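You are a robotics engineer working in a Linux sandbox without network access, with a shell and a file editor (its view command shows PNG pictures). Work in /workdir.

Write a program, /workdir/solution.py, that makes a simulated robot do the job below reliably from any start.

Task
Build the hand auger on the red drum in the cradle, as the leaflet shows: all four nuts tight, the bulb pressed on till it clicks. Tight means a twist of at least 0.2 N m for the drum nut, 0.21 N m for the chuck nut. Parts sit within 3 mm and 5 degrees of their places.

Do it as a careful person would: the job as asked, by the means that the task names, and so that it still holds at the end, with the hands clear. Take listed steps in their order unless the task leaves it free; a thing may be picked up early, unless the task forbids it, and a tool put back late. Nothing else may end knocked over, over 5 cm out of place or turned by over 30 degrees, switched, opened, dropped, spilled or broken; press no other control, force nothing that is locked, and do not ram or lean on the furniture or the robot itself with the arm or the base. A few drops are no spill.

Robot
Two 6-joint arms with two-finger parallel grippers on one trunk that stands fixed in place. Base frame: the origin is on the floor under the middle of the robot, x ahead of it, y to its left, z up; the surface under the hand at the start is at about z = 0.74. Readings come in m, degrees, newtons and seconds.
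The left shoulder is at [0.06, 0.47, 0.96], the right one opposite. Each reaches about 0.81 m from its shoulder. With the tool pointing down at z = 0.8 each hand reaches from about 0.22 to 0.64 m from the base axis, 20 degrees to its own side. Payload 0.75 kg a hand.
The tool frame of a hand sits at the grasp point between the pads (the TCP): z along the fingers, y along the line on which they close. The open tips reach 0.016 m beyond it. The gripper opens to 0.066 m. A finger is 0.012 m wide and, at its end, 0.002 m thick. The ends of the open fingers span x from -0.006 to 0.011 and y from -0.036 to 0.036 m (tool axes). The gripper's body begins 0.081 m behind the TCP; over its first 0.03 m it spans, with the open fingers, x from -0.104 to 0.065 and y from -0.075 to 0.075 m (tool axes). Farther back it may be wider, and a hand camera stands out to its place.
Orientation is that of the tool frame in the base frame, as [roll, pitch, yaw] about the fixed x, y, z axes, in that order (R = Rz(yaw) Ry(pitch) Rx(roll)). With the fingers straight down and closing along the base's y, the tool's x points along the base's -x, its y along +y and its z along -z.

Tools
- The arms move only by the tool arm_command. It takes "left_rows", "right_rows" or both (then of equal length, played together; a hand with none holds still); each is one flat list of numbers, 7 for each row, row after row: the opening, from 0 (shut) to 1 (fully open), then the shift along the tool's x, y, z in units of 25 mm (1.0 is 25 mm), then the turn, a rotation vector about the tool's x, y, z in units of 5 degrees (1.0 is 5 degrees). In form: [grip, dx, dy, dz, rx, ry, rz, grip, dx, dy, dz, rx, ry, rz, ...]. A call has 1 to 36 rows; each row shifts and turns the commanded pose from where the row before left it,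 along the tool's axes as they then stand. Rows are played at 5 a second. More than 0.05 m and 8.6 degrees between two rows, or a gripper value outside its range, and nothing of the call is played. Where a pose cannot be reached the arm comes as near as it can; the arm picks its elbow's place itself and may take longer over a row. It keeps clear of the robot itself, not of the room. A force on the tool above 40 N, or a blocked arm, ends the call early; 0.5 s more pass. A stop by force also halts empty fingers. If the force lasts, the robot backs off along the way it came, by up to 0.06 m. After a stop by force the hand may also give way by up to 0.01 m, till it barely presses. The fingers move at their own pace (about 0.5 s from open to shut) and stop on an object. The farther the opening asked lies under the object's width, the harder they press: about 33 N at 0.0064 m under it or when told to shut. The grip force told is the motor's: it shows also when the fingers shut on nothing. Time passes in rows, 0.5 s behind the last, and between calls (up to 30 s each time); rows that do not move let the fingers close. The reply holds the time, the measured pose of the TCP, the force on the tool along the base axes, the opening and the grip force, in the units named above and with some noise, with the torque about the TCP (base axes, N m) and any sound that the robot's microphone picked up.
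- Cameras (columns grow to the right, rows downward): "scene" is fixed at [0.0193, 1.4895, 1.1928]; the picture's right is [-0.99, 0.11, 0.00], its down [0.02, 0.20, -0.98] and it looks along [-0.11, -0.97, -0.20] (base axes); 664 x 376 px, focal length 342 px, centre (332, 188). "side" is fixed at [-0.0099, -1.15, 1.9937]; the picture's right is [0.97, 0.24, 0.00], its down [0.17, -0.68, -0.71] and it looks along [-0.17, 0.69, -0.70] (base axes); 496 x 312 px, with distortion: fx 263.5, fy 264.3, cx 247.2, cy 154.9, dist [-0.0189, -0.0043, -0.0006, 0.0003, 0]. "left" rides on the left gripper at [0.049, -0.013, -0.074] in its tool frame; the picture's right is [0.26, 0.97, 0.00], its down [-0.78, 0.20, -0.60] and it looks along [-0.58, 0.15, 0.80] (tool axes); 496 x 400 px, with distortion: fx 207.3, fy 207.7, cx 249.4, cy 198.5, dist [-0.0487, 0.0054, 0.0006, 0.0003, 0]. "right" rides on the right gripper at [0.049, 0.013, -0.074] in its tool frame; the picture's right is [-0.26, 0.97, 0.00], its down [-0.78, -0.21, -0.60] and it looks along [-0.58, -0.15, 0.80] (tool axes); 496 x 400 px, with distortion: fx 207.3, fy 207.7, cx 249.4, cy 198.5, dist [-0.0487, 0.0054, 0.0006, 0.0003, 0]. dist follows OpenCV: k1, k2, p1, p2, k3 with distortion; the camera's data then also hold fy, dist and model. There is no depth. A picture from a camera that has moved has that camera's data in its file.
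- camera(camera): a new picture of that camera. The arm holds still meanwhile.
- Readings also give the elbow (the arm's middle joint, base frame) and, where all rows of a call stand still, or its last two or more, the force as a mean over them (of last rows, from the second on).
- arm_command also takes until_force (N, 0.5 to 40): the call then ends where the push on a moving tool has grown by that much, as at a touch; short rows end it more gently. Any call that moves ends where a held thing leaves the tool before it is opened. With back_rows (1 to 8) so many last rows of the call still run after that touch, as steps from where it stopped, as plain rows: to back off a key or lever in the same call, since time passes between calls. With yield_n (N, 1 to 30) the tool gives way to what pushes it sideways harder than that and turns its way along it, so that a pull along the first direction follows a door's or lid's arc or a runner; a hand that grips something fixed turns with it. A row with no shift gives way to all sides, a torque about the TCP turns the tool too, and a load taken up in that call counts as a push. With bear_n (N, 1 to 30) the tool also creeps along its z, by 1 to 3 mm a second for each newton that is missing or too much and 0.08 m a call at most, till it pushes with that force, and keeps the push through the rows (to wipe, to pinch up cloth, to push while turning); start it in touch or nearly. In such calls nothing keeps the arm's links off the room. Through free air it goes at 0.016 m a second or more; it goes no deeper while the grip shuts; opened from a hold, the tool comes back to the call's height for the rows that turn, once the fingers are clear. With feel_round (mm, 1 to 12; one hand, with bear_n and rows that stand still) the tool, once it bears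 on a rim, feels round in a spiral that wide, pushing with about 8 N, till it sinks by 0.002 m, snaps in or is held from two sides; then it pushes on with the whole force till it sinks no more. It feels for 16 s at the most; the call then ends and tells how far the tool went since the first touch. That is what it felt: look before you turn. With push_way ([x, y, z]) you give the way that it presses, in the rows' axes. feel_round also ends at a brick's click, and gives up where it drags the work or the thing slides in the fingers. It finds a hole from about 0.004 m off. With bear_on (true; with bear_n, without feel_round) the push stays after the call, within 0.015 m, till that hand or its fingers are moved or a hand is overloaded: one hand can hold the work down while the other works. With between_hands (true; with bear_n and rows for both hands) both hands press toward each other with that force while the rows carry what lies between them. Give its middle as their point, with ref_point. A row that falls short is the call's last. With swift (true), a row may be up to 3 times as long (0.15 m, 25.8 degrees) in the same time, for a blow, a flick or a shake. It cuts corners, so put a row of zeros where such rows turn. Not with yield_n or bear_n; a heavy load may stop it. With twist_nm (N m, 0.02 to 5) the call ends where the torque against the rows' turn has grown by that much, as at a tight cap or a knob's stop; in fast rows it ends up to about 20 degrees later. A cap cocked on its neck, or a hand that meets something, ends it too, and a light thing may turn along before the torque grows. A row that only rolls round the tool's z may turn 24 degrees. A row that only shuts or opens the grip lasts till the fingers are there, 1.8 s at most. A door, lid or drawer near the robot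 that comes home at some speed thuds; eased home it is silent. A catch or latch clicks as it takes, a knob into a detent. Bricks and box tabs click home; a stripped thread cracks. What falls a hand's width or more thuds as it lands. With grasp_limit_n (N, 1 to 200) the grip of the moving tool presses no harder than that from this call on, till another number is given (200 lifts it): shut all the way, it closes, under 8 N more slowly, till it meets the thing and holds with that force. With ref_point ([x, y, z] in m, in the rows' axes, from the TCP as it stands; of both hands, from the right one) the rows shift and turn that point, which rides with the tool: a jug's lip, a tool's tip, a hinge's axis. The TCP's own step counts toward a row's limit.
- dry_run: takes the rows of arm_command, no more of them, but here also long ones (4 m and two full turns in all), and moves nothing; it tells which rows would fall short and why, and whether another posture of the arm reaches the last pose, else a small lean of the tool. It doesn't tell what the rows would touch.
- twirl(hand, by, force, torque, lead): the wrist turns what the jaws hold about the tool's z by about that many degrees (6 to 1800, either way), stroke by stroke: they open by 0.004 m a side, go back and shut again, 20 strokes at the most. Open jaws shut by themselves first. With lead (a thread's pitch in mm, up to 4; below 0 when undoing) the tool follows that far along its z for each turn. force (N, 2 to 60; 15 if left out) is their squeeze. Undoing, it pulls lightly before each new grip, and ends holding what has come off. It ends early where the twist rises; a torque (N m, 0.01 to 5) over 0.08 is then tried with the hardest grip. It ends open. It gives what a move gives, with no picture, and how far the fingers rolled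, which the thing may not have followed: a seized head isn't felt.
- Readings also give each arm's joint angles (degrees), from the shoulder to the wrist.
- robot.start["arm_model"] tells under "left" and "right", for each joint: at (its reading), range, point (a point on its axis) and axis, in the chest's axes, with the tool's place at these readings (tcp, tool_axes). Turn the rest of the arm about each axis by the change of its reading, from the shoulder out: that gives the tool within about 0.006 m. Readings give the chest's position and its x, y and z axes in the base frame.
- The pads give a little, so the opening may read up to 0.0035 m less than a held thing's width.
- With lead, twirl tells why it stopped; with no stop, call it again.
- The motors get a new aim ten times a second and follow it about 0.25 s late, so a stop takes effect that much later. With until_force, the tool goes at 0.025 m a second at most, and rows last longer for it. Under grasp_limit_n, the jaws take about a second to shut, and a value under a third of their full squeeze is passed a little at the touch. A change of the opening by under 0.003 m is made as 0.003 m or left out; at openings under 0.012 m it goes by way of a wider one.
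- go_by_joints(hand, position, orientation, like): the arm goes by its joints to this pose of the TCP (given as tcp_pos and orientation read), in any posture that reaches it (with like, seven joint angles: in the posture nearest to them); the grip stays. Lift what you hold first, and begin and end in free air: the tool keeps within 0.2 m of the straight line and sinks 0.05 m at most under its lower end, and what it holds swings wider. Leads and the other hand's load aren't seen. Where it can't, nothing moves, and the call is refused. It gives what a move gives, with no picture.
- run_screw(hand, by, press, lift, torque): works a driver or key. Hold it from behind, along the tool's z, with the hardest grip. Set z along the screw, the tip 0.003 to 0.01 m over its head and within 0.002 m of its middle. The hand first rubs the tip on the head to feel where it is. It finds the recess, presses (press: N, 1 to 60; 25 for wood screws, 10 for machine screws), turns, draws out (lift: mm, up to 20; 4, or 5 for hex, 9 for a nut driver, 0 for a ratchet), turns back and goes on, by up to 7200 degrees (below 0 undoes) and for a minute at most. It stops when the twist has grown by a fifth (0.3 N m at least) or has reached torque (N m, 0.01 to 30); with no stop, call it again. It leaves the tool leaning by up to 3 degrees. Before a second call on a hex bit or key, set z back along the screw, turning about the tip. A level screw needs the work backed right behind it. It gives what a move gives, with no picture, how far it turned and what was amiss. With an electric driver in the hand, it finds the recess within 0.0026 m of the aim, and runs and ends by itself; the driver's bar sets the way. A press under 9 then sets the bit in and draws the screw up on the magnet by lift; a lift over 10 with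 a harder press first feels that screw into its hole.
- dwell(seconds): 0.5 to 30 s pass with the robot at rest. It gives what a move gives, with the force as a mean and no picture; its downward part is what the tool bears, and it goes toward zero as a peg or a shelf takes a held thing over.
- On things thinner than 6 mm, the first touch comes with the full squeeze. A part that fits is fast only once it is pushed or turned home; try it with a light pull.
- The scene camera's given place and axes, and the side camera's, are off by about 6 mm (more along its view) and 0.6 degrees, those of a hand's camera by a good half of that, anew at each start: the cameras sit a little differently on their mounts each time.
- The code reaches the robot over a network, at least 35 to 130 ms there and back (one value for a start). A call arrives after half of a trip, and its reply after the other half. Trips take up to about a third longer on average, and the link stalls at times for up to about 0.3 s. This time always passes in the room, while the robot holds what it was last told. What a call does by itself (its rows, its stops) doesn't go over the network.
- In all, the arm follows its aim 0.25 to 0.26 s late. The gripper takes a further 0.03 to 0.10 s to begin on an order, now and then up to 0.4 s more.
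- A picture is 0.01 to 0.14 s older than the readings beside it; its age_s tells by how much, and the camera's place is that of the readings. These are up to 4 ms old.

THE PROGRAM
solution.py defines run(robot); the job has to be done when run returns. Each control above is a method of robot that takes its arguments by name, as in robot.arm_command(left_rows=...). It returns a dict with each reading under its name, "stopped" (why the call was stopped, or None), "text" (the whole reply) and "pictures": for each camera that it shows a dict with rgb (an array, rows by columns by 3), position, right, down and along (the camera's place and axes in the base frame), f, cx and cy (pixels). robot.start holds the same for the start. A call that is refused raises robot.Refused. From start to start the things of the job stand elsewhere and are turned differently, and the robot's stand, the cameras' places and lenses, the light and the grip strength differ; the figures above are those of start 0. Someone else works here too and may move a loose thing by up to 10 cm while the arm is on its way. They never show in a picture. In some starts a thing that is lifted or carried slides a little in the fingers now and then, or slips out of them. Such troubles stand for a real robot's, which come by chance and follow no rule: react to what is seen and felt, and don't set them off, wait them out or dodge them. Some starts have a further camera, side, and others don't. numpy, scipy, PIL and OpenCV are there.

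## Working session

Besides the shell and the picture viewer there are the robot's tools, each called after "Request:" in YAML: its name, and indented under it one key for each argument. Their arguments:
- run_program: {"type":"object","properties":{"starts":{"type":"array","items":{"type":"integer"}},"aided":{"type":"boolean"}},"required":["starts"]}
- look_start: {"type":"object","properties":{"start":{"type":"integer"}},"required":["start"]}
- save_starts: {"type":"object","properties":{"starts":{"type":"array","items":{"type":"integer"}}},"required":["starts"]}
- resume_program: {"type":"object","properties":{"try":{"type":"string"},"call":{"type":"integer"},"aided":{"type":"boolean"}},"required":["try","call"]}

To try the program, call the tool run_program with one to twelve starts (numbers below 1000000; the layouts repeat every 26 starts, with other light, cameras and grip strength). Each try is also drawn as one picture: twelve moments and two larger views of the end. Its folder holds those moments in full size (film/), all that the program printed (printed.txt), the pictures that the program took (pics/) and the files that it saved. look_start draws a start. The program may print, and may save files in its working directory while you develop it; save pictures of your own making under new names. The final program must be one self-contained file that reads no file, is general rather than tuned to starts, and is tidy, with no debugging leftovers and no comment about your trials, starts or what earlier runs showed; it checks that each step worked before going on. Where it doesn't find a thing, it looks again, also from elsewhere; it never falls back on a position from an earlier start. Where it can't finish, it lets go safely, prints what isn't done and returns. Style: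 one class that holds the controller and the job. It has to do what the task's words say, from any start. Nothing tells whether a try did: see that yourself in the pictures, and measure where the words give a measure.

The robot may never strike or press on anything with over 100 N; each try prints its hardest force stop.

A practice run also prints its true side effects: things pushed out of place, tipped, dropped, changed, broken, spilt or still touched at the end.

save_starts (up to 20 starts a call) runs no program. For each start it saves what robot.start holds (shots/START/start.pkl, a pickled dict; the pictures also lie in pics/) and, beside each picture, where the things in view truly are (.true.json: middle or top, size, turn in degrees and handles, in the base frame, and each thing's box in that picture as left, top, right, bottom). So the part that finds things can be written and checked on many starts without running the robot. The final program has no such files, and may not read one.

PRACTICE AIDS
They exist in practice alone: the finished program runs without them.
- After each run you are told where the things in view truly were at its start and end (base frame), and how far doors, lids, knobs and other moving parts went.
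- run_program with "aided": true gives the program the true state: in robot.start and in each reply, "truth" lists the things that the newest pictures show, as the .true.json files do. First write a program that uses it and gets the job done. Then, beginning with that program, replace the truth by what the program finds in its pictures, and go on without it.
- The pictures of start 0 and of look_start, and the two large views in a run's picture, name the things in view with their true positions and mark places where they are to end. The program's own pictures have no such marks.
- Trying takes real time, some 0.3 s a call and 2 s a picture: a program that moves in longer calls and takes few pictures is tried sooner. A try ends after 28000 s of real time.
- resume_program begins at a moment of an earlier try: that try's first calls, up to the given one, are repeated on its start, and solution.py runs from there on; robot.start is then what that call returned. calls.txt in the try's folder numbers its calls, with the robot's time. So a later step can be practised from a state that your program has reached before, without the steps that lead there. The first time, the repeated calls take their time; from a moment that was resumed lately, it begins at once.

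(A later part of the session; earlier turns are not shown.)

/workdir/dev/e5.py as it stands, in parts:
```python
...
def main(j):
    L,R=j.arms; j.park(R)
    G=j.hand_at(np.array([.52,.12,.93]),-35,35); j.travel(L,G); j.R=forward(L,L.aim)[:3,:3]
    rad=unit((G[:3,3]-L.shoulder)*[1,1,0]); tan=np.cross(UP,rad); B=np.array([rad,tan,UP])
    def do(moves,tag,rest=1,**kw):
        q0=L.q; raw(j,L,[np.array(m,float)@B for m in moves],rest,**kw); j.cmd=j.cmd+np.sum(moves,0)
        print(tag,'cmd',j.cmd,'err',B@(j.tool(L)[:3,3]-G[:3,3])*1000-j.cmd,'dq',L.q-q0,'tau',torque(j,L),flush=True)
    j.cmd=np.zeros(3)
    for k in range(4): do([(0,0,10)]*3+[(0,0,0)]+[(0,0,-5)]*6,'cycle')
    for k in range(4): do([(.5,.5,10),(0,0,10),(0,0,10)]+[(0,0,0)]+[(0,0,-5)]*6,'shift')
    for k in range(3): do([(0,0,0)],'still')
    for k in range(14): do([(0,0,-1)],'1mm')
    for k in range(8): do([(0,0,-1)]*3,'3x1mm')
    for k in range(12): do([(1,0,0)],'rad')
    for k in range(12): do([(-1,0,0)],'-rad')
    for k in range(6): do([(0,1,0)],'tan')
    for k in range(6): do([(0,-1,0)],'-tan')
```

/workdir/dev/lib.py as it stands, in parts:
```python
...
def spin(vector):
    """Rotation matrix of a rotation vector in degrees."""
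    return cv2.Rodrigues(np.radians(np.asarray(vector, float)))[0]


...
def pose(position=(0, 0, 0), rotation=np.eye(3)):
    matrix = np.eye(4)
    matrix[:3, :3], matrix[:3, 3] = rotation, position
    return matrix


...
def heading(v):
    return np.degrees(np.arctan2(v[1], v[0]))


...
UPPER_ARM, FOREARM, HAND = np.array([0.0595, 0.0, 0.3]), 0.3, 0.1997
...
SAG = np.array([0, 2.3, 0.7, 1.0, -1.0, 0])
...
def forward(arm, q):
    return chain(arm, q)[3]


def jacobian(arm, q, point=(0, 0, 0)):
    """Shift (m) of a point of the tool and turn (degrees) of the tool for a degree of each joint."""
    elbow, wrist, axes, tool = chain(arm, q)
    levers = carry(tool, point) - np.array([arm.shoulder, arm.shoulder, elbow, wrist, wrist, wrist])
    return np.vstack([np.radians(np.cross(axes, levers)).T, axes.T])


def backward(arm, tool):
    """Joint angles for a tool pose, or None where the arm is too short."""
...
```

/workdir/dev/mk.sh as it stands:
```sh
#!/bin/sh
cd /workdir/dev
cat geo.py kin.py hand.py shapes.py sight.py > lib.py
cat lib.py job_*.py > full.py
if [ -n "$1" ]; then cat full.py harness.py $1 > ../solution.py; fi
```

Request:
run_program:
  starts: [0]
  aided: true

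```text
start 0: the program ran to its end; ended at 93 s after 71 calls; force stops 0; side effects: none; picture: runs/018_start0/film.png
truly, at the start (base frame, m): cable coil middle [0.625, 0.358, 0.838], turned -96.0 degrees; drum cover middle [0.421, 0.311, 0.804], turned -60.0 degrees; thrust ring middle [0.614, 0.204, 0.744], turned 58.0 degrees; pistol grip middle [0.591, -0.093, 0.763], turned 2.0 degrees; cable collet middle [0.393, 0.027, 0.747], turned 149.0 degrees; drum nut middle [0.321, -0.046, 0.747], turned -125.0 degrees; drum nut middle [0.661, -0.163, 0.747], turned 102.0 degrees; drum nut middle [0.53, -0.211, 0.747], turned -40.0 degrees; chuck nut middle [0.319, -0.193, 0.758], turned 10.0 degrees; auger bulb middle [0.412, -0.236, 0.763], turned 11.0 degrees; auger parts board middle [0.4, -0.115, 0.749], turned -90.0 degrees; auger drum middle [0.538, 0.1, 0.787], turned -90.0 degrees; thick washer middle [0.407, -0.319, 0.758], turned -90.0 degrees; thick washer middle [0.407, -0.373, 0.758], turned -90.0 degrees; sleeve board middle [0.435, -0.4, 0.751], turned -90.0 degrees; thumb nut middle [0.407, -0.427, 0.756], turned -90.0 degrees
truly, at the end (base frame, m): cable coil middle [0.625, 0.358, 0.838], turned -96.0 degrees; drum cover middle [0.421, 0.311, 0.804], turned -60.0 degrees; thrust ring middle [0.614, 0.204, 0.744], turned 58.0 degrees; pistol grip middle [0.591, -0.093, 0.763], turned 2.0 degrees; cable collet middle [0.393, 0.027, 0.747], turned 149.0 degrees; drum nut middle [0.321, -0.046, 0.747], turned -125.0 degrees; drum nut middle [0.53, -0.211, 0.747], turned -40.0 degrees; chuck nut middle [0.319, -0.193, 0.758], turned 10.0 degrees; auger bulb middle [0.412, -0.236, 0.763], turned 11.0 degrees; auger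 drum middle [0.538, 0.1, 0.787], turned -90.0 degrees; auger parts board middle [0.4, -0.115, 0.749], turned -90.0 degrees; leaflet middle [0.83, 0.092, 0.873], turned -89.0 degrees; thumb nut middle [0.407, -0.481, 0.756], turned -90.0 degrees; thumb nut middle [0.407, -0.427, 0.756], turned -90.0 degrees; thick washer middle [0.407, -0.373, 0.758], turned -90.0 degrees; long sleeve middle [0.467, -0.481, 0.766], turned -90.0 degrees
au [-0.28  0.37  1.63  0.01 -0.26  0.02]
-rad cmd [  7.   2. -38.] err [ -0.79   4.07 -12.31] dq [ 0.01  0.03  0.39 -0.12 -0.22  0.19] tau [-0.17  0.13  1.82  0.03 -0.26  0.02]
-rad cmd [  6.   2. -38.] err [ -0.77   4.2  -13.51] dq [ 0.02 -0.03  0.27 -0.01 -0.14  0.02] tau [ 0.2  -0.37  1.63 -0.03 -0.26 -0.02]
-rad cmd [  5.   2. -38.] err [ -0.97   4.29 -15.31] dq [-0.01 -0.01  0.37  0.14 -0.25 -0.22] tau [-0.01 -0.72  1.61  0.07 -0.29  0.07]
-rad cmd [  4.   2. -38.] err [ -1.03   4.37 -16.41] dq [ 0.01 -0.05  0.28 -0.01 -0.13  0.01] tau [-0.14 -0.9   1.71  0.05 -0.21  0.06]
-rad cmd [  3.   2. -38.] err [ -1.11   4.3  -17.71] dq [-0.01 -0.    0.2  -0.    0.   -0.  ] tau [ 0.3  -1.83  1.61  0.   -0.15  0.01]
-rad cmd [  2.   2. -38.] err [ -1.57   4.07 -19.31] dq [-0.03 -0.04  0.33  0.03 -0.09 -0.05] tau [-0.18 -1.48  1.7   0.03 -0.16  0.03]
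tan cmd [  2.   3. -38.] err [ -1.77   3.17 -19.41] dq [ 0.01 -0.02  0.07 -0.01 -0.04  0.02] tau [-0.37 -1.58  1.56  0.05 -0.18  0.04]
tan cmd [  2.   4. -38.] err [ -2.29   2.52 -20.01] dq [ 0.02 -0.03  0.19  0.08 -0.15  0.03] tau [ 0.4  -1.62  1.54 -0.03 -0.23 -0.03]
tan cmd [  2.   5. -38.] err [ -2.44   2.04 -20.01] dq [ 0.06  0.01 -0.06 -0.09  0.14  0.14] tau [ 0.34 -1.94  1.45 -0.03 -0.15 -0.03]
tan cmd [  2.   6. -38.] err [ -1.99   3.26 -19.91] dq [ 0.27  0.04 -0.04 -0.29 -0.1   0.48] tau [ 0.   -1.49  1.53 -0.05 -0.23 -0.04]
tan cmd [  2.   7. -38.] err [ -2.22   2.72 -20.01] dq [ 0.06 -0.03  0.07 -0.06 -0.05  0.1 ] tau [ 0.89 -2.08  1.06 -0.08 -0.06 -0.06]
tan cmd [  2.   8. -38.] err [ -2.4    2.96 -19.81] dq [ 0.15 -0.05  0.04 -0.17  0.    0.28] tau [-0.07 -1.64  0.53 -0.07 -0.   -0.05]
-tan cmd [  2.   7. -38.] err [ -2.46   4.04 -19.81] dq [-0.01 -0.01  0.02  0.13 -0.   -0.21] tau [ 0.2  -1.85  1.09  0.02 -0.1   0.02]
-tan cmd [  2.   6. -38.] err [ -2.67   5.14 -19.81] dq [ 0.03 -0.03  0.06 -0.13 -0.03  0.06] tau [-0.57 -1.48  0.8   0.05 -0.22  0.03]
-tan cmd [  2.   5. -38.] err [ -2.66   5.64 -19.71] dq [-0.06 -0.01 -0.    0.07  0.02 -0.11] tau [-0.47 -1.19  0.62  0.03 -0.11 -0.01]
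-tan cmd [  2.   4. -38.] err [ -2.82   6.02 -19.61] dq [-0.08 -0.04  0.04  0.09 -0.   -0.14] tau [-0.38 -1.46  0.35  0.04 -0.11  0.03]
-tan cmd [  2.   3. -38.] err [ -2.44   5.04 -19.41] dq [-0.24  0.04 -0.12  0.27  0.09 -0.44] tau [-0.7  -1.57 -0.31  0.08  0.    0.06]
-tan cmd [  2.   2. -38.] err [ -2.81   4.88 -19.11] dq [-0.14 -0.09  0.1   0.16  0.   -0.26] tau [-0.69 -1.34  0.25  0.07  0.02  0.06]
[71 93s 112] end
```

```bash
cd /workdir; cat runs/018_start0/printed.txt | head -50
```

```text
cycle cmd [0. 0. 0.] err [ 0.11  0.55 -5.81] dq [-0.02 -0.07  0.48  0.02 -0.21 -0.04] tau [-0.09  1.16  1.81  0.01 -0.26  0.02]
cycle cmd [0. 0. 0.] err [ 0.5   1.35 -4.71] dq [ 0.1  -0.01 -0.21 -0.12  0.22  0.18] tau [-0.14  0.99  1.54  0.07 -0.24  0.06]
cycle cmd [0. 0. 0.] err [-0.04  1.56 -5.01] dq [ 0.03 -0.08  0.19 -0.02 -0.11  0.03] tau [-0.02  1.24  1.73  0.04 -0.25  0.03]
cycle cmd [0. 0. 0.] err [ 1.08  1.41 -2.91] dq [-0.02 -0.06 -0.21  0.04 -0.03 -0.05] tau [ 0.6   1.84  1.57  0.08 -0.26  0.08]
shift cmd [0.5 0.5 0. ] err [ 1.19  3.26 -1.71] dq [ 0.27  0.03 -0.29 -0.21  0.25  0.49] tau [ 0.07  1.42  1.39  0.05 -0.3   0.05]
shift cmd [1. 1. 0.] err [ 1.38  3.16 -1.01] dq [ 0.03  0.08 -0.28  0.06  0.2  -0.11] tau [-0.17  1.88  1.73  0.02 -0.24  0.01]
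shift cmd [1.5 1.5 0. ] err [ 2.65  2.49 -0.21] dq [-0.02  0.27 -0.61 -0.    0.34 -0.01] tau [ 0.42  1.8   1.67  0.01 -0.28  0.04]
shift cmd [2. 2. 0.] err [ 1.08  2.57 -1.51] dq [ 0.1  -0.03  0.23 -0.2  -0.01  0.32] tau [ 0.28  1.65  1.85  0.05 -0.23  0.05]
still cmd [2. 2. 0.] err [ 0.88  2.66 -2.01] dq [ 0.01 -0.    0.11 -0.01 -0.1   0.01] tau [ 0.17  1.38  1.67  0.01 -0.25  0.  ]
still cmd [2. 2. 0.] err [ 0.98  2.87 -2.31] dq [ 0.03  0.08 -0.11 -0.04  0.13  0.05] tau [ 0.01  1.39  1.5   0.02 -0.2   0.02]
still cmd [2. 2. 0.] err [ 0.78  2.96 -2.71] dq [ 0.01 -0.01  0.1  -0.01 -0.09  0.01] tau [ 0.29  1.36  1.43  0.01 -0.22  0.01]
1mm cmd [ 2.  2. -1.] err [ 1.06  2.93 -1.81] dq [-0.01  0.02  0.03  0.02 -0.15 -0.02] tau [ 0.11  1.67  1.33  0.03 -0.27  0.04]
1mm cmd [ 2.  2. -2.] err [ 1.34  2.89 -1.01] dq [-0.01  0.03  0.04  0.02 -0.16 -0.02] tau [ 0.3   1.8   1.3   0.06 -0.24  0.04]
1mm cmd [ 2.  2. -3.] err [ 1.34  2.89 -1.21] dq [-0.    0.04  0.21  0.03 -0.36 -0.03] tau [-0.19  1.31  1.61  0.07 -0.26  0.03]
1mm cmd [ 2.  2. -4.] err [ 1.4   2.81 -0.61] dq [-0.01  0.04  0.02  0.01 -0.06 -0.02] tau [-0.22  2.    1.85  0.06 -0.25  0.04]
1mm cmd [ 2.  2. -5.] err [ 1.78  2.97 -0.31] dq [ 0.02  0.08  0.05  0.   -0.23  0.01] tau [ 0.09  1.82  1.67  0.03 -0.25  0.04]
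1mm cmd [ 2.  2. -6.] err [ 1.56  2.93 -0.41] dq [-0.01  0.04  0.16  0.02 -0.2  -0.02] tau [-0.16  2.03  1.84  0.02 -0.25  0.02]
1mm cmd [ 2.  2. -7.] err [1.42 2.95 0.09] dq [ 0.    0.05 -0.02 -0.01  0.07  0.01] tau [ 0.15  1.68  1.46  0.02 -0.25  0.  ]
1mm cmd [ 2.  2. -8.] err [1.38 3.17 0.19] dq [ 0.03  0.02  0.19 -0.   -0.31  0.02] tau [ 0.12  1.59  1.8   0.05 -0.23  0.03]
1mm cmd [ 2.  2. -9.] err [1.22 3.05 0.09] dq [-0.01  0.05  0.14  0.03 -0.19 -0.04] tau [ 0.65  2.47  2.14  0.03 -0.28  0.02]
1mm cmd [  2.   2. -10.] err [ 1.3   3.11 -0.91] dq [ 0.01  0.2   0.04 -0.   -0.14  0.01] tau [ 0.08  1.98  1.83  0.01 -0.28  0.01]
1mm cmd [  2.   2. -11.] err [ 1.44  3.09 -1.51] dq [-0.    0.14  0.09  0.02 -0.23 -0.02] tau [-0.14  1.7   1.59  0.05 -0.28  0.04]
1mm cmd [  2.   2. -12.] err [ 1.22  3.05 -1.01] dq [-0.01 -0.    0.11  0.01 -0.1  -0.02] tau [-0.23  1.43  1.36  0.05 -0.29  0.04]
1mm cmd [  2.   2. -13.] err [ 0.82  3.24 -1.51] dq [ 0.03  0.08  0.14 -0.02 -0.12  0.04] tau [ 0.36  1.69  1.19 -0.   -0.28  0.01]
1mm cmd [  2.   2. -14.] err [ 1.2   3.41 -1.01] dq [ 0.02  0.07  0.03 -0.   -0.2   0.01] tau [ 0.35  1.56  1.59 -0.02 -0.27 -0.03]
3x1mm cmd [  2.   2. -17.] err [ 0.43  3.58 -0.31] dq [ 0.02  0.04  0.41  0.01 -0.45 -0.  ] tau [ 0.24  1.93  1.68  0.01 -0.25 -0.01]
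3x1mm cmd [  2.   2. -20.] err [ 0.54  3.28 -1.31] dq [-0.04  0.36  0.18  0.07 -0.44 -0.1 ] tau [-0.2   1.93  1.85  0.07 -0.24  0.05]
3x1mm cmd [  2.   2. -23.] err [ 0.51  3.64 -1.31] dq [ 0.04  0.2   0.34  0.   -0.63  0.02] tau [-0.25  2.02  1.84  0.09 -0.28  0.07]
3x1mm cmd [  2.   2. -26.] err [ 0.53  3.78 -0.01] dq [-0.06  0.14  0.11  0.41 -0.24 -0.65] tau [ 0.05  2.28  1.79  0.05 -0.26  0.03]
3x1mm cmd [  2.   2. -29.] err [ 1.11  3.85 -1.01] dq [ 0.08  0.42  0.12 -0.34 -0.56  0.43] tau [ 0.19  1.8   1.23  0.04 -0.22  0.04]
3x1mm cmd [  2.   2. -32.] err [ 1.15  3.63 -0.41] dq [-0.03  0.17  0.26  0.08 -0.53 -0.1 ] tau [-0.08  1.95  1.88  0.06 -0.25  0.06]
3x1mm cmd [  2.   2. -35.] err [ 0.07  3.56 -0.61] dq [-0.01  0.11  0.44  0.04 -0.45 -0.05] tau [-0.33  2.46  1.93  0.01 -0.28  0.01]
3x1mm cmd [  2.   2. -38.] err [-0.85  3.61 -0.21] dq [ 0.01  0.09  0.35  0.02 -0.34 -0.02] tau [-0.26  1.6   1.75  0.08 -0.27  0.06]
rad cmd [  3.   2. -38.] err [-2.35  3.61 -2.91] dq [ 0.    0.21  0.13 -0.   -0.14 -0.  ] tau [-0.52  1.68  0.68  0.   -0.25 -0.01]
rad cmd [  4.   2. -38.] err [-3.76  3.17 -5.31] dq [-0.09  0.24 -0.02  0.29  0.1  -0.33] tau [ 0.14  1.08 -1.59  0.01  0.13  0.  ]
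rad cmd [  5.   2. -38.] err [-4.36  3.47 -6.71] dq [ 0.04  0.22 -0.13 -0.05  0.    0.07] tau [ 0.37  1.6  -1.6  -0.02  0.13 -0.03]
rad cmd [  6.   2. -38.] err [-3.86  3.48 -6.61] dq [ 0.    0.22 -0.36  0.    0.04  0.  ] tau [ 0.07  1.13 -1.95 -0.02  0.19 -0.01]
rad cmd [  7.   2. -38.] err [-4.51  3.5  -6.51] dq [ 0.    0.05 -0.11 -0.01  0.06  0.01] tau [ 0.28  1.22 -2.07 -0.02  0.21 -0.01]
rad cmd [  8.   2. -38.] err [-4.05  3.73 -6.61] dq [ 0.05  0.26 -0.43 -0.19  0.16  0.3 ] tau [ 0.11  1.51 -2.   -0.06  0.24 -0.04]
rad cmd [  9.   2. -38.] err [-3.89  3.86 -6.41] dq [ 0.02  0.18 -0.36 -0.03  0.18  0.05] tau [ 0.1   1.41 -1.95 -0.07  0.25 -0.06]
rad cmd [ 10.   2. -38.] err [-4.53  3.88 -6.41] dq [ 0.    0.06 -0.11 -0.01  0.05  0.01] tau [ 0.1   0.76 -2.22 -0.    0.22  0.  ]
rad cmd [ 11.   2. -38.] err [-4.55  3.75 -5.61] dq [-0.02  0.1  -0.35 -0.    0.25 -0.01] tau [ 0.17  1.38 -1.77 -0.05  0.09 -0.04]
rad cmd [ 12.   2. -38.] err [-5.33  3.79 -5.91] dq [ 0.01  0.06 -0.05 -0.   -0.02  0.01] tau [-0.13  1.33 -1.98 -0.01  0.17 -0.02]
rad cmd [ 13.   2. -38.] err [-4.81  3.94 -6.61] dq [ 0.02  0.32 -0.42 -0.03  0.09  0.04] tau [ 0.32  1.44 -1.96 -0.07  0.24 -0.03]
rad cmd [ 14.   2. -38.] err [-4.53  3.91 -6.71] dq [-0.    0.23 -0.39 -0.01  0.15  0.01] tau [ 0.21  1.36 -2.02 -0.11  0.21 -0.09]
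-rad cmd [ 13.   2. -38.] err [-3.31  3.95 -6.51] dq [ 0.    0.02 -0.08 -0.01  0.06  0.01] tau [ 0.22  1.1  -1.93 -0.07  0.22 -0.05]
-rad cmd [ 12.   2. -38.] err [-2.15  4.07 -6.41] dq [ 0.01 -0.01  0.05  0.   -0.13  0.01] tau [ 0.28  1.27 -1.   -0.04  0.06 -0.02]
-rad cmd [ 11.   2. -38.] err [-1.15  4.07 -6.51] dq [ 0.    0.04 -0.09 -0.02  0.15  0.02] tau [ 0.17  0.77  1.41 -0.02 -0.24 -0.02]
-rad cmd [ 10.   2. -38.] err [-0.93  4.11 -8.01] dq [ 0.01  0.03  0.23  0.   -0.16 -0.  ] tau [-0.04  0.77  1.98  0.01 -0.22  0.  ]
-rad cmd [  9.   2. -38.] err [-0.21  4.15 -8.31] dq [ 0.   -0.02  0.1   0.   -0.08  0.  ] tau [-0.1   0.77  1.61 -0.01 -0.26 -0.01]
```

```bash
cd /workdir; cat tmp/j1.py tmp/j2.py | head -60; cat > tmp/q1.py <<'EOF'
import sys; sys.path.insert(0,'/workdir/dev')
from lib import *; from dbg import *
np.set_printoptions(precision=2,suppress=True,linewidth=200)
L=pickle.load(open(f'/workdir/runs/{sys.argv[1]}/log.pkl','rb')); h='left'
arm=Bag(shoulder=np.array([.06,.47,.96]))
for l in L[2:40]:
    r=l['r']; T=pose(r[h+'_tcp_pos'],Rotation.from_euler('xyz',r[h+'_orientation'],degrees=True).as_matrix()); q=backward(arm,T)
    qj=np.array(r[h+'_joint angles'])[[0,1,3,4,5,6]]*[-1,1,1,1,1,1]
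    e=np.array(r[h+'_elbow'])-arm.shoulder
    print(l['n'],r['clock'],q,qj,np.array([heading(e),np.degrees(np.arctan2(np.hypot(*e[:2]),e[2])-np.arctan2(.0595,.3))]),r[h+'_orientation'])
EOF
python3 tmp/q1.py 018_start0
```

```text
import sys; sys.path.insert(0,'dev')
from base import *
for h in ('left','right'):
  rows=[]
  for st in (0,7,8,11,17,20):
    log,pics=pickle.load(open(f'runs/010_start{st}/log.pkl','rb'))
    prev=None
    for l in log:
        if l['h']!=h: continue
        r=l['r']; q=joints(h,r); q=ik(h,np.array(r[h+'_tcp_pos']),RM(r[h+'_orientation']),q); e=l['qc']-q
        if abs(e).max()>5: break
        J=jac(h,q); tau=J.T@np.r_[r[h+'_force'],r[h+'_ft_torque']]
        rows.append((st,e,tau,J[2],q,q-(prev if prev is not None else q),l['tag'])); prev=q
  E=np.array([r[1] for r in rows]);T=np.array([r[2] for r in rows]);G=np.array([r[3] for r in rows]);Q=np.array([r[4] for r in rows]);DQ=np.array([r[5] for r in rows]);S=np.array([r[0] for r in rows])
  print(h,len(rows))
  for j in range(6):
    A=np.c_[T[:,j],np.ones(len(T)),G[:,j]]; c=np.linalg.lstsq(A,E[:,j],rcond=None)[0]; res=E[:,j]-A@c
    print(j,'coef',c,'std e',E[:,j].std().round(3),'res',res.std().round(3),'per start',np.array([res[S==s].mean() for s in set(S)]).round(2),np.array([res[S==s].std() for s in set(S)]).round(2))
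    for sg in (1,-1):
        m=sg*DQ[:,j]>1; A=np.c_[np.ones(m.sum()),G[m,j]]; c=np.linalg.lstsq(A,E[m,j],rcond=None)[0]; c2=np.linalg.lstsq(A,T[m,j],rcond=None)[0]
        print('    dir',sg,m.sum(),'e',E[m,j].mean().round(2),c,(E[m,j]-A@c).std().round(2),'tau',T[m,j].mean().round(2),c2,(T[m,j]-A@c2).std().round(2))
import sys; sys.path.insert(0,'dev')
from base import *
from scipy.optimize import least_squares
data={}
for h in ('left','right'):
  for st in (0,7,8,11,17,20):
    log,pics=pickle.load(open(f'runs/010_start{st}/log.pkl','rb'))
    s0=pickle.load(open(f'shots/{st}/start.pkl','rb'))
    p0=np.array(s0[h+'_tcp_pos']); R0=RM(s0[h+'_orientation'])
    prev=joints(h,s0); rows=[]
    for l in log:
        if l['h']!=h: continue
        r=l['r']; q=joints(h,r); q=ik(h,np.array(r[h+'_tcp_pos']),RM(r[h+'_orientation']),q); e=l['qc']-q
        if abs(e).max()>5: break
        rows.append(dict(cmd=l['cmd'],q=q,dq=q-prev,J=jac(h,q),w=np.r_[r[h+'_force'],r[h+'_ft_torque']],tag=l['tag'])); prev=q
    if len(rows)<15: continue
    def es(x):
        D=Ro.from_rotvec(np.radians(x[3:6])).as_matrix()
        return np.array([ik(h,p0+x[:3]/1000+D@(r['cmd'][0]-p0),D@r['cmd'][1],r['q'])-r['q'] for r in rows])
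    DQ=np.array([r['dq'] for r in rows]); G=np.array([r['J'][2] for r in rows])
    def res(x):
        E=es(x); m=abs(DQ)>1
        return np.r_[((E-np.sign(DQ)*(x[6:12]+x[18:24]*(abs(G)-abs(G).mean(0)))-x[12:18]*G)*m).ravel(),x[12:24]*.02]
    r=least_squares(res,np.zeros(24),loss='soft_l1',f_scale=.2); x=r.x
    print(h[0],st,'d',x[:6].round(2),'R0->DOWN',rv(DOWN@R0.T).round(2),'f',x[6:12].round(2),'g',x[12:18].round(1),'fg',x[18:24].round(1),'rms',np.sqrt((r.fun[:-12].reshape(-1,6)**2).sum(0)/(abs(DQ)>1).sum(0)).round(2))
    for r_,e in zip(rows,es(x)): r_['e']=e
    data[h,st]=rows
pickle.dump(data,open('tmp/jd.pkl','wb'))
for r in data['left',0][6:30]: print(r['tag'][:1],r['dq'].round(0),'e',r['e'].round(2),'w',r['w'],'tau',(r['J'].T@r['w']).round(1))
3 10.0 [-37.8   25.58  85.82   2.93  34.37  -4.4 ] [-37.8  25.6  85.7  -2.9  34.6   4.3] [-37.69  25.6 ] [179.7, 34.3, 144.6]
4 12.7 [-37.7   25.57  85.61   2.81  34.59  -4.21] [-37.7  25.6  85.6  -2.9  34.7   4.2] [-37.69  25.6 ] [179.7, 34.3, 144.6]
5 15.5 [-37.67  25.49  85.8    2.79  34.47  -4.18] [-37.7  25.5  85.8  -2.9  34.5   4.3] [-37.69  25.6 ] [179.7, 34.3, 144.6]
6 18.3 [-37.69  25.43  85.58   2.83  34.45  -4.23] [-37.7  25.5  85.5  -2.8  34.6   4.1] [-37.69  25.6 ] [179.7, 34.6, 144.6]
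7 21.1 [-37.42  25.46  85.3    2.62  34.7   -3.74] [-37.4  25.5  85.3  -2.5  34.8   3.5] [-37.45  25.45] [179.6, 34.6, 144.5]
8 23.8 [-37.4   25.54  85.02   2.68  34.9   -3.84] [-37.4  25.5  85.1  -2.7  34.9   3.8] [-37.45  25.45] [179.6, 34.6, 144.6]
9 26.6 [-37.42  25.81  84.41   2.68  35.24  -3.85] [-37.4  25.8  84.5  -2.6  35.2   3.7] [-37.47  25.78] [179.6, 34.6, 144.6]
10 29.4 [-37.32  25.78  84.65   2.48  35.22  -3.52] [-37.3  25.8  84.6  -2.5  35.3   3.5] [-37.47  25.78] [179.6, 34.4, 144.5]
11 30.3 [-37.31  25.77  84.76   2.47  35.12  -3.51] [-37.3  25.8  84.6  -2.5  35.3   3.5] [-37.32  25.91] [179.6, 34.4, 144.5]
12 31.3 [-37.28  25.85  84.65   2.43  35.25  -3.46] [-37.3  25.8  84.7  -2.5  35.3   3.5] [-37.32  25.91] [179.6, 34.3, 144.5]
13 32.3 [-37.27  25.84  84.74   2.43  35.16  -3.45] [-37.3  25.8  84.7  -2.5  35.3   3.5] [-37.32  25.91] [179.6, 34.3, 144.5]
14 33.3 [-37.28  25.86  84.77   2.45  35.01  -3.47] [-37.3  25.8  84.8  -2.5  35.1   3.5] [-37.32  25.91] [179.6, 34.4, 144.5]
15 34.3 [-37.28  25.89  84.81   2.47  34.85  -3.49] [-37.3  25.9  84.8  -2.5  35.    3.5] [-37.32  25.91] [179.6, 34.5, 144.5]
16 35.3 [-37.28  25.93  85.02   2.49  34.49  -3.52] [-37.3  26.   84.9  -2.5  34.6   3.5] [-37.32  25.91] [179.6, 34.6, 144.5]
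17 36.3 [-37.29  25.97  85.04   2.51  34.44  -3.54] [-37.3  26.   85.   -2.5  34.5   3.5] [-37.32  25.91] [179.6, 34.6, 144.5]
18 37.2 [-37.27  26.05  85.09   2.51  34.21  -3.53] [-37.3  26.1  85.1  -2.5  34.3   3.5] [-37.3   26.02] [179.6, 34.7, 144.5]
19 38.2 [-37.28  26.09  85.25   2.53  34.01  -3.56] [-37.3  26.1  85.2  -2.5  34.1   3.5] [-37.14  26.15] [179.6, 34.7, 144.5]
20 39.2 [-37.27  26.14  85.24   2.51  34.08  -3.54] [-37.3  26.1  85.3  -2.5  34.1   3.5] [-37.14  26.15] [179.6, 34.6, 144.5]
21 40.1 [-37.25  26.16  85.43   2.51  33.76  -3.53] [-37.3  26.2  85.3  -2.5  33.9   3.5] [-37.34  26.26] [179.6, 34.7, 144.5]
22 41.1 [-37.26  26.21  85.57   2.54  33.57  -3.57] [-37.3  26.2  85.5  -2.5  33.7   3.5] [-37.34  26.26] [179.6, 34.7, 144.5]
23 42.1 [-37.26  26.4   85.61   2.54  33.43  -3.56] [-37.3  26.4  85.6  -2.5  33.4   3.5] [-37.2   26.47] [179.6, 34.6, 144.5]
24 43.1 [-37.26  26.55  85.71   2.55  33.2   -3.58] [-37.2  26.5  85.7  -2.5  33.3   3.5] [-37.2   26.47] [179.6, 34.6, 144.5]
25 44.0 [-37.26  26.54  85.81   2.57  33.09  -3.6 ] [-37.2  26.5  85.8  -2.6  33.2   3.5] [-37.2   26.47] [179.6, 34.6, 144.5]
26 45.0 [-37.24  26.62  85.96   2.54  32.97  -3.57] [-37.2  26.6  85.9  -2.5  33.1   3.5] [-37.44  26.58] [179.6, 34.5, 144.5]
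27 46.0 [-37.22  26.69  85.98   2.54  32.78  -3.55] [-37.2  26.7  86.   -2.5  32.8   3.5] [-37.28  26.77] [179.6, 34.6, 144.5]
28 47.4 [-37.2   26.73  86.4    2.55  32.32  -3.55] [-37.2  26.7  86.4  -2.5  32.3   3.5] [-37.28  26.77] [179.6, 34.6, 144.5]
29 48.8 [-37.23  27.09  86.58   2.62  31.88  -3.65] [-37.2  27.   86.6  -2.6  31.9   3.6] [-37.24  27.11] [179.6, 34.5, 144.5]
30 50.1 [-37.19  27.28  86.92   2.62  31.25  -3.63] [-37.2  27.3  86.9  -2.6  31.3   3.7] [-37.15  27.34] [179.6, 34.6, 144.5]
31 51.5 [-37.24  27.43  87.03   3.03  31.01  -4.28] [-37.2  27.4  87.1  -2.8  31.    4. ] [-37.15  27.34] [179.6, 34.6, 144.8]
32 52.9 [-37.17  27.85  87.15   2.69  30.45  -3.86] [-37.2  27.8  87.1  -2.8  30.6   4. ] [-37.41  27.76] [179.7, 34.6, 144.7]
33 54.2 [-37.2   28.02  87.41   2.77  29.93  -3.96] [-37.2  28.   87.4  -2.9  30.    4.1] [-37.22  27.98] [179.7, 34.7, 144.7]
34 55.6 [-37.21  28.13  87.85   2.81  29.47  -4.01] [-37.2  28.1  87.9  -2.9  29.5   4.1] [-37.22  27.98] [179.7, 34.6, 144.7]
35 57.0 [-37.2   28.23  88.2    2.82  29.13  -4.03] [-37.2  28.2  88.3  -2.9  29.1   4.1] [-37.03  28.27] [179.7, 34.5, 144.7]
36 58.0 [-37.2   28.44  88.33   2.82  28.99  -4.04] [-37.2  28.4  88.3  -2.9  29.1   4.1] [-37.28  28.31] [179.7, 34.3, 144.7]
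37 58.9 [-37.29  28.67  88.3    3.11  29.08  -4.37] [-37.2  28.7  88.3  -2.9  29.1   4.1] [-37.34  28.66] [179.6, 34.0, 144.7]
38 59.9 [-37.25  28.9   88.18   3.06  29.09  -4.3 ] [-37.2  28.9  88.2  -2.9  29.1   4.1] [-37.17  28.86] [179.6, 33.9, 144.7]
39 60.9 [-37.25  29.11  87.82   3.06  29.13  -4.29] [-37.2  29.1  87.8  -2.9  29.2   4.1] [-37.22  29.2 ] [179.6, 34.0, 144.7]
40 61.9 [-37.25  29.17  87.71   3.05  29.19  -4.28] [-37.2  29.2  87.7  -2.9  29.2   4.1] [-37.22  29.2 ] [179.6, 34.0, 144.7]
```

```bash
cd /workdir; python3 - <<'EOF'
s=open('dev/e5.py').read()
s=s[:s.index("    for k in range(4): do([(0,0,10)]*3")]+'''    for k in range(14): do([(-20,-8,0)]*2+[(0,0,0)]*2+[(20,8,0)]*2,'A',2)
    for k in range(14): do([(-2.5,-1,0)]*16+[(0,0,0)]*2+[(2.5,1,0)]*16,'B',2)
    for k in range(6): do([(0,0,0)]*30,'C',2)
    for k in range(14): do([(.5,.2,0)],'D',2)
'''
s=s.replace("'dq',L.q-q0,","'q',np.array(j.reply['left_joint angles'])[[0,1,3,4,5,6]],")
open('dev/e5.py','w').write(s)
EOF
dev/mk.sh e5.py
```

```text
(no output)
```

Request:
run_program:
  starts: [0]
  aided: true

```text
start 0: the program ran to its end; ended at 205 s after 50 calls; force stops 0; side effects: none; picture: runs/019_start0/film.png
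truly, at the start (base frame, m): cable coil middle [0.625, 0.358, 0.838], turned -96.0 degrees; drum cover middle [0.421, 0.311, 0.804], turned -60.0 degrees; thrust ring middle [0.614, 0.204, 0.744], turned 58.0 degrees; pistol grip middle [0.591, -0.093, 0.763], turned 2.0 degrees; cable collet middle [0.393, 0.027, 0.747], turned 149.0 degrees; drum nut middle [0.321, -0.046, 0.747], turned -125.0 degrees; drum nut middle [0.661, -0.163, 0.747], turned 102.0 degrees; drum nut middle [0.53, -0.211, 0.747], turned -40.0 degrees; chuck nut middle [0.319, -0.193, 0.758], turned 10.0 degrees; auger bulb middle [0.412, -0.236, 0.763], turned 11.0 degrees; auger parts board middle [0.4, -0.115, 0.749], turned -90.0 degrees; auger drum middle [0.538, 0.1, 0.787], turned -90.0 degrees; thick washer middle [0.407, -0.319, 0.758], turned -90.0 degrees; thick washer middle [0.407, -0.373, 0.758], turned -90.0 degrees; sleeve board middle [0.435, -0.4, 0.751], turned -90.0 degrees; thumb nut middle [0.407, -0.427, 0.756], turned -90.0 degrees
truly, at the end (base frame, m): cable coil middle [0.625, 0.358, 0.838], turned -96.0 degrees; drum cover middle [0.421, 0.311, 0.804], turned -60.0 degrees; thrust ring middle [0.614, 0.204, 0.744], turned 58.0 degrees; pistol grip middle [0.591, -0.093, 0.763], turned 2.0 degrees; cable collet middle [0.393, 0.027, 0.747], turned 149.0 degrees; drum nut middle [0.321, -0.046, 0.747], turned -125.0 degrees; drum nut middle [0.53, -0.211, 0.747], turned -40.0 degrees; chuck nut middle [0.319, -0.193, 0.758], turned 10.0 degrees; auger bulb middle [0.412, -0.236, 0.763], turned 11.0 degrees; auger drum middle [0.538, 0.1, 0.787], turned -90.0 degrees; thumb nut middle [0.407, -0.481, 0.756], turned -90.0 degrees; thumb nut middle [0.407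, -0.427, 0.756], turned -90.0 degrees; leaflet middle [0.83, 0.092, 0.873], turned -89.0 degrees; auger parts board middle [0.4, -0.115, 0.749], turned -90.0 degrees; thick washer middle [0.407, -0.373, 0.758], turned -90.0 degrees; long sleeve middle [0.467, -0.481, 0.766], turned -90.0 degrees
.] err [-3.12 -0.16 -7.71] q [37.9 25.2 86.7 -3.3 34.3  4.8] tau [ 0.38  1.34 -1.97 -0.04  0.23 -0.02]
C cmd [0. 0. 0.] err [-1.85  0.31 -6.81] q [37.9 25.3 86.3 -3.3 34.3  4.8] tau [ 0.25  1.24 -1.35 -0.01  0.16  0.02]
C cmd [0. 0. 0.] err [-1.37  0.67 -6.91] q [37.8 25.4 86.2 -3.3 34.4  4.7] tau [ 0.17  1.08 -0.64 -0.01  0.09 -0.  ]
C cmd [0. 0. 0.] err [-1.21  0.8  -7.31] q [37.8 25.5 86.1 -3.2 34.4  4.7] tau [ 0.2   0.9  -0.31 -0.03  0.04 -0.02]
C cmd [0. 0. 0.] err [-1.17  1.08 -8.01] q [37.8 25.6 86.1 -3.2 34.4  4.7] tau [ 0.11  0.89 -0.12 -0.03  0.04 -0.02]
C cmd [0. 0. 0.] err [-1.09  1.14 -8.51] q [37.8 25.6 86.1 -3.2 34.4  4.7] tau [ 0.05  0.64 -0.09 -0.    0.02 -0.  ]
C cmd [0. 0. 0.] err [-1.22  1.3  -8.81] q [37.8 25.7 86.1 -3.2 34.4  4.7] tau [ 0.06  0.6  -0.02  0.01 -0.01 -0.  ]
D cmd [0.5 0.2 0. ] err [-1.72  1.1  -8.81] q [37.8 25.7 86.1 -3.2 34.5  4.7] tau [ 0.01  0.59 -1.06 -0.02  0.19  0.  ]
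D cmd [1.  0.4 0. ] err [-2.    0.94 -8.71] q [37.8 25.7 86.  -3.2 34.5  4.6] tau [ 0.29  0.9  -0.26 -0.07 -0.06 -0.06]
D cmd [1.5 0.6 0. ] err [-2.5   0.74 -8.81] q [37.8 25.7 86.  -3.2 34.5  4.6] tau [ 0.21  0.81 -0.28 -0.08 -0.05 -0.04]
D cmd [2.  0.8 0. ] err [-2.86  0.52 -8.71] q [37.8 25.8 86.  -3.1 34.5  4.5] tau [ 0.28  1.12 -1.05 -0.08  0.07 -0.05]
D cmd [2.5 1.  0. ] err [-3.14  0.36 -8.61] q [37.8 25.8 85.9 -3.1 34.5  4.5] tau [ 0.3   1.07 -1.03 -0.05  0.06 -0.03]
D cmd [3.  1.2 0. ] err [-3.48  0.78 -8.61] q [37.7 25.8 85.9 -3.  34.5  4.3] tau [ 0.27  0.93 -1.24 -0.07  0.18 -0.05]
D cmd [3.5 1.4 0. ] err [-3.82  0.7  -8.51] q [37.7 25.8 85.8 -3.  34.5  4.3] tau [ 0.3   1.07 -1.51 -0.04  0.2  -0.03]
D cmd [4.  1.6 0. ] err [-4.16  0.62 -8.31] q [37.6 25.8 85.8 -3.  34.5  4.3] tau [ 0.14  1.09 -1.53 -0.06  0.26 -0.03]
D cmd [4.5 1.8 0. ] err [-4.36  0.53 -7.91] q [37.6 25.8 85.7 -3.  34.6  4.3] tau [ 0.22  0.81 -1.7  -0.04  0.23 -0.03]
D cmd [5. 2. 0.] err [-4.6   0.65 -7.31] q [37.6 25.9 85.5 -2.9 34.7  4.1] tau [ 0.26  1.17 -1.99 -0.05  0.2  -0.03]
D cmd [5.5 2.2 0. ] err [-4.51  0.65 -7.01] q [37.6 25.9 85.4 -2.8 34.8  4. ] tau [ 0.31  1.3  -1.97 -0.03  0.2  -0.02]
D cmd [6.  2.4 0. ] err [-4.55  0.67 -7.01] q [37.5 26.  85.2 -2.8 34.9  4. ] tau [ 0.48  1.4  -2.   -0.06  0.23 -0.05]
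D cmd [6.5 2.6 0. ] err [-3.91  1.46 -7.21] q [37.4 26.3 84.9 -2.7 35.   3.8] tau [ 0.39  1.3  -1.98 -0.05  0.21 -0.06]
D cmd [7.  2.8 0. ] err [-4.12  1.36 -7.01] q [37.4 26.3 84.8 -2.7 35.   3.8] tau [ 0.23  1.4  -1.47 -0.06 -0.1  -0.06]
[50 205s 186] end
```

```bash
cd /workdir; cat runs/019_start0/printed.txt | head -32 | cut -c22-
```

```text
[-4.18 -0.59 -9.11] q [38.  25.1 87.  -3.4 33.9  4.9] tau [ 0.23  1.26 -1.78 -0.08  0.22 -0.04]
[-3.81  1.08 -9.01] q [37.8 25.2 87.  -3.2 34.   4.6] tau [ 0.24  1.27 -1.81 -0.06  0.14 -0.05]
[-4.51  0.17 -5.71] q [37.9 24.8 86.9 -3.2 34.4  4.6] tau [ 0.27  1.29 -1.89 -0.04  0.18 -0.04]
[-5.1  -1.53 -6.51] q [38.1 24.8 87.2 -3.5 34.2  5.1] tau [ 0.24  1.28 -1.85 -0.05  0.2  -0.04]
[-4.29  0.71 -7.41] q [37.9 25.  87.  -3.2 34.1  4.6] tau [ 0.27  1.19 -1.85 -0.03  0.21 -0.01]
[-4.6  -0.53 -8.01] q [38.  25.  87.1 -3.4 34.   4.8] tau [ 0.19  1.23 -1.86 -0.09  0.21 -0.07]
[-5.46 -1.05 -7.31] q [38.1 24.8 87.3 -3.5 34.   5. ] tau [ 0.19  1.29 -1.85 -0.09  0.22 -0.07]
[-3.91 -0.12 -7.91] q [37.9 25.1 86.9 -3.3 34.1  4.8] tau [ 0.15  1.26 -1.85 -0.07  0.26 -0.03]
[-3.12  1.48 -9.01] q [37.7 25.3 86.7 -3.1 34.   4.4] tau [ 0.17  1.33 -1.8   0.01  0.2   0.01]
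[-4.43  1.23 -9.21] q [37.8 25.1 87.1 -3.1 33.8  4.5] tau [ 0.1   1.17 -1.89 -0.06  0.21 -0.06]
[-4.89  0.51 -7.51] q [37.9 24.9 87.2 -3.2 34.   4.6] tau [ 0.14  1.29 -1.87 -0.05  0.23 -0.04]
[-4.57  1.25 -7.51] q [37.8 25.  87.1 -3.1 34.   4.5] tau [ 0.24  1.36 -1.81 -0.03  0.24 -0.02]
[-2.45  0.11 -6.51] q [37.9 25.3 86.3 -3.2 34.5  4.7] tau [ 0.32  1.36 -1.78 -0.08  0.19 -0.07]
[-2.16 -0.93 -7.71] q [38.  25.4 86.4 -3.4 34.3  4.9] tau [ 0.28  1.13 -1.95 -0.06  0.25 -0.02]
[-3.31  0.58 -7.31] q [37.9 25.2 86.7 -3.2 34.2  4.7] tau [ 0.19  1.19 -2.11 -0.03  0.21 -0.01]
[-4.37  0.65 -8.31] q [37.8 25.1 87.  -3.2 34.   4.6] tau [ 0.47  1.22 -2.06 -0.05  0.22 -0.04]
[-4.13  0.33 -7.81] q [37.9 25.1 87.  -3.3 34.1  4.7] tau [ 0.5   1.23 -2.05 -0.04  0.2  -0.01]
[-3.78 -0.28 -8.01] q [38.  25.1 86.9 -3.4 34.1  4.8] tau [ 0.11  1.31 -2.   -0.02  0.22 -0.01]
[-3.28 -0.28 -8.21] q [38.  25.2 86.7 -3.3 34.1  4.8] tau [ 0.26  1.34 -1.99 -0.07  0.25 -0.05]
[-4.18  1.55 -7.31] q [37.7 25.  86.9 -3.1 34.2  4.5] tau [ 0.27  1.16 -2.13 -0.04  0.23 -0.02]
[-4.21  0.77 -8.11] q [37.8 25.  87.  -3.2 34.   4.6] tau [ 0.34  1.25 -2.06 -0.1   0.23 -0.08]
[-4.28 -0.29 -7.51] q [37.9 25.  87.  -3.3 34.1  4.8] tau [ 0.38  1.41 -1.97 -0.08  0.24 -0.06]
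[-4.14  1.33 -8.41] q [37.8 25.1 87.  -3.1 34.   4.5] tau [ 0.44  1.21 -2.03 -0.05  0.23 -0.05]
[-4.39  0.51 -8.21] q [37.9 25.1 87.  -3.2 34.   4.7] tau [ 0.06  1.27 -2.01 -0.07  0.21 -0.07]
[-4.99  0.31 -7.91] q [37.9 24.9 87.3 -3.3 33.9  4.7] tau [ 0.43  1.26 -1.99 -0.08  0.21 -0.04]
[-3.91 -0.12 -8.61] q [37.9 25.2 87.  -3.3 34.   4.7] tau [ 0.26  1.21 -2.04 -0.05  0.24 -0.04]
[-3.75  0.5  -8.91] q [37.8 25.2 86.9 -3.2 34.   4.6] tau [ 0.31  1.41 -1.96 -0.09  0.24 -0.06]
[-3.12 -0.16 -7.71] q [37.9 25.2 86.7 -3.3 34.3  4.8] tau [ 0.38  1.34 -1.97 -0.04  0.23 -0.02]
[-1.85  0.31 -6.81] q [37.9 25.3 86.3 -3.3 34.3  4.8] tau [ 0.25  1.24 -1.35 -0.01  0.16  0.02]
[-1.37  0.67 -6.91] q [37.8 25.4 86.2 -3.3 34.4  4.7] tau [ 0.17  1.08 -0.64 -0.01  0.09 -0.  ]
[-1.21  0.8  -7.31] q [37.8 25.5 86.1 -3.2 34.4  4.7] tau [ 0.2   0.9  -0.31 -0.03  0.04 -0.02]
[-1.17  1.08 -8.01] q [37.8 25.6 86.1 -3.2 34.4  4.7] tau [ 0.11  0.89 -0.12 -0.03  0.04 -0.02]
```

```bash
cd /workdir; cat > tmp/q2.py <<'EOF'
import sys,glob; sys.path.insert(0,'/workdir/dev')
from lib import *; from dbg import *
np.set_printoptions(precision=2,suppress=True,linewidth=200)
h='left'; arm=Bag(shoulder=np.array([.06,.47,.96]))
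FR=np.array([.3,2,1.7,.1,.24,.05])
for run in sys.argv[1:]:
    L=pickle.load(open(f'/workdir/runs/{run}/log.pkl','rb')); q0=None; D=[]; C=None; S=[]
    for l in L:
        r=l['r']
        if h+'_tcp_pos' not in r: continue
        T=pose(r[h+'_tcp_pos'],Rotation.from_euler('xyz',r[h+'_orientation'],degrees=True).as_matrix()); q=backward(arm,T)
        tau=-np.r_[np.degrees(jacobian(arm,q,(0,0,-HAND))[:3,:3]).T@r[h+'_force'], jacobian(arm,q)[3:,3:].T@r[h+'_ft_torque']]
        if q0 is not None and h+'_rows' in l['kw']:
            rows=np.array(l['kw'][h+'_rows']).reshape(-1,7); a0=q0+np.degrees(jacobian(arm,q0)[2])*SAG+tau0/[2.3,1.6,3.5,.65,1,.25]; C=forward(arm,a0)
            for w in rows: C=C@pose(w[1:4]*.025,spin(w[4:]*5))
            qc=backward(arm,C)
            if qc is not None:
                if abs(q-q0).max()<5: D.append(np.r_[qc-a0-(q-q0),tau-tau0])
                S.append(np.r_[q-q0,tau,np.degrees(jacobian(arm,q)[2])])
        q0,tau0=q,tau
    D=np.array(D); S=np.array(S); k=[]
    for i in range(6):
        z=np.sign(D[:,6+i])*(abs(D[:,6+i])>FR[i]); k.append((D[:,6+i]@z/(D[:,i]@z+1e-9),abs(z).sum()))
    print(run,'kp',np.array(k).T)
    print('  +',np.array([S[S[:,i]>.3,6+i].mean() for i in range(6)]),np.array([S[S[:,i]>.3,6+i].std() for i in range(6)]))
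    print('  -',np.array([S[S[:,i]<-.3,6+i].mean() for i in range(6)]),np.array([S[S[:,i]<-.3,6+i].std() for i in range(6)]))
EOF
python3 tmp/q2.py 017_start0 017_start1 017_start2 018_start0 2>&1 | grep -v Warn
```

```text
  print('  -',np.array([S[S[:,i]<-.3,6+i].mean() for i in range(6)]),np.array([S[S[:,i]<-.3,6+i].std() for i in range(6)]))
  ret = ret.dtype.type(ret / rcount)
  ret = _var(a, axis=axis, dtype=dtype, out=out, ddof=ddof,
  arrmean = um.true_divide(arrmean, div, out=arrmean,
  ret = ret.dtype.type(ret / rcount)
017_start0 kp [[ 11.22   1.91   8.18   3.46 -11.29   0.99]
 [122.    47.    43.    69.    79.    77.  ]]
  + [ 0.18  1.57  1.22  0.06  0.13 -0.02] [0.24 0.33 0.5  0.04 0.15 0.05]
  - [-0.31 -3.01 -1.29 -0.07 -0.2   0.01] [0.32 0.39 0.84 0.04 0.09 0.04]
017_start1 kp [[ 13.34   1.9    5.88   7.78   6.88   1.19]
 [107.    41.    40.    75.    89.    87.  ]]
  + [ 0.3   1.47  1.35  0.06  0.24 -0.01] [0.26 0.34 0.51 0.04 0.12 0.04]
  - [-0.23 -2.83 -1.61 -0.05 -0.3   0.02] [0.29 0.41 0.56 0.05 0.13 0.04]
017_start2 kp [[ 16.51   1.89   5.39   1.04   9.1   -4.83]
 [105.    45.    32.    65.    76.    67.  ]]
  + [ 0.1   1.54  1.38  0.06  0.25 -0.02] [0.3  0.37 0.45 0.04 0.1  0.04]
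  - [-0.27 -2.73 -1.71 -0.07 -0.26  0.02] [0.27 0.49 0.48 0.05 0.15 0.03]
018_start0 kp [[17.22  0.    6.89 -0.77 10.32  7.4 ]
 [22.    0.    2.    1.    3.    8.  ]]
  + [ 0.1   1.77  1.64  0.04 -0.28  0.03] [0.   0.2  0.37 0.01 0.   0.04]
  - [  nan   nan -1.42  0.04 -0.22  0.03] [ nan  nan 1.27 0.   0.1  0.03]
```

```bash
cd /workdir; python3 tmp/tq3.py 016_start0 53 82 | sed 's/dlag.*dtau.kp[^t]*//' | cut -c1-170
```

```text
55 10 cmd [21.16 28.34 -6.64] got [20.73 28.29 -6.33] tau [ 0.17  1.44 -1.7 ] M [0.06 0.22 0.03]
57 2 cmd [0. 0. 0.] got [ 0.02  0.05 -0.03] tau [ 0.31  1.65 -1.16] M [-0.1   0.24 -0.09]
58 26 cmd [ -1.08   4.79 -20.86] got [ -0.81   7.14 -21.62] tau [-0.31 -2.57  1.43] M [0.09 0.25 0.07]
60 7 cmd [-0.    4.02  4.2 ] got [-0.02  1.82  4.04] tau [-0.09  1.79  1.63] M [-0.07  0.28 -0.06]
61 2 cmd [ 0.   -2.22  0.24] got [-0.02 -0.03  0.16] tau [-0.13 -1.89  1.58] M [-0.09  0.01 -0.05]
63 2 cmd [0. 0. 0.] got [-0.01 -0.04  0.38] tau [-0.07 -1.84  1.06] M [-0.08 -0.22 -0.05]
64 2 cmd [0. 0. 0.] got [ 0.05 -0.05  0.09] tau [-0.13 -1.56  0.83] M [-0.09 -0.21 -0.06]
65 6 cmd [ 0.06 -1.66 -3.76] got [ 0.01 -0.29 -2.69] tau [ 0.43 -6.63 -3.97] M [ 0.04 -0.21 -0.01]
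67 36 cmd [-26.25   3.47 -16.75] got [-27.06   1.68 -18.77] tau [ 0.23 -0.92  0.02] M [0.01 0.25 0.04]
68 2 cmd [0. 0. 0.] got [0.07 0.07 0.04] tau [ 0.22 -0.69  0.05] M [-0.01  0.31  0.01]
70 6 cmd [ 0.5  -2.68  5.68] got [ 0.41 -0.06  5.44] tau [ 0.4  -5.73 -0.22] M [ 0.03  0.32 -0.03]
71 2 cmd [ 0.08 -0.3  -0.  ] got [ 0.09 -0.22  0.48] tau [-0.01 -6.69 -0.64] M [-0.07  0.26 -0.06]
72 2 cmd [ 0.03 -0.34 -0.  ] got [ 0.07 -0.49  0.3 ] tau [ 0.17 -6.59 -1.43] M [-0.12 -0.19 -0.05]
73 2 cmd [-0.3  -0.01 -1.04] got [-0.12 -0.29 -0.01] tau [-0.24 -6.18 -2.65] M [0.03 0.3  0.05]
74 2 cmd [0.34 2.18 1.49] got [0.21 0.01 1.13] tau [ 0.18 -2.82 -0.15] M [-0.11  0.12 -0.03]
75 2 cmd [-0.41 -2.29 -1.26] got [-0.27 -0.15 -0.71] tau [ 0.23 -6.55 -4.03] M [-0.04 -0.17 -0.01]
76 2 cmd [0.43 2.19 1.32] got [ 0.33 -0.07  0.09] tau [-0.01 -1.91 -1.53] M [-0.12 -0.19 -0.08]
78 2 cmd [-0.5   0.8  -1.88] got [-0.3   0.42 -1.15] tau [ 0.36 -0.65 -3.3 ] M [ 0.05 -0.15  0.06]
80 2 cmd [0. 0. 0.] got [ 0.    0.14 -0.6 ] tau [ 0.01  0.17 -1.84] M [0.1  0.14 0.06]
81 5 cmd [-0.07 -7.26 -1.49] got [-0.08 -5.69 -1.24] tau [-0.36 -3.   -2.1 ] M [ 0.02 -0.22  0.01]
```

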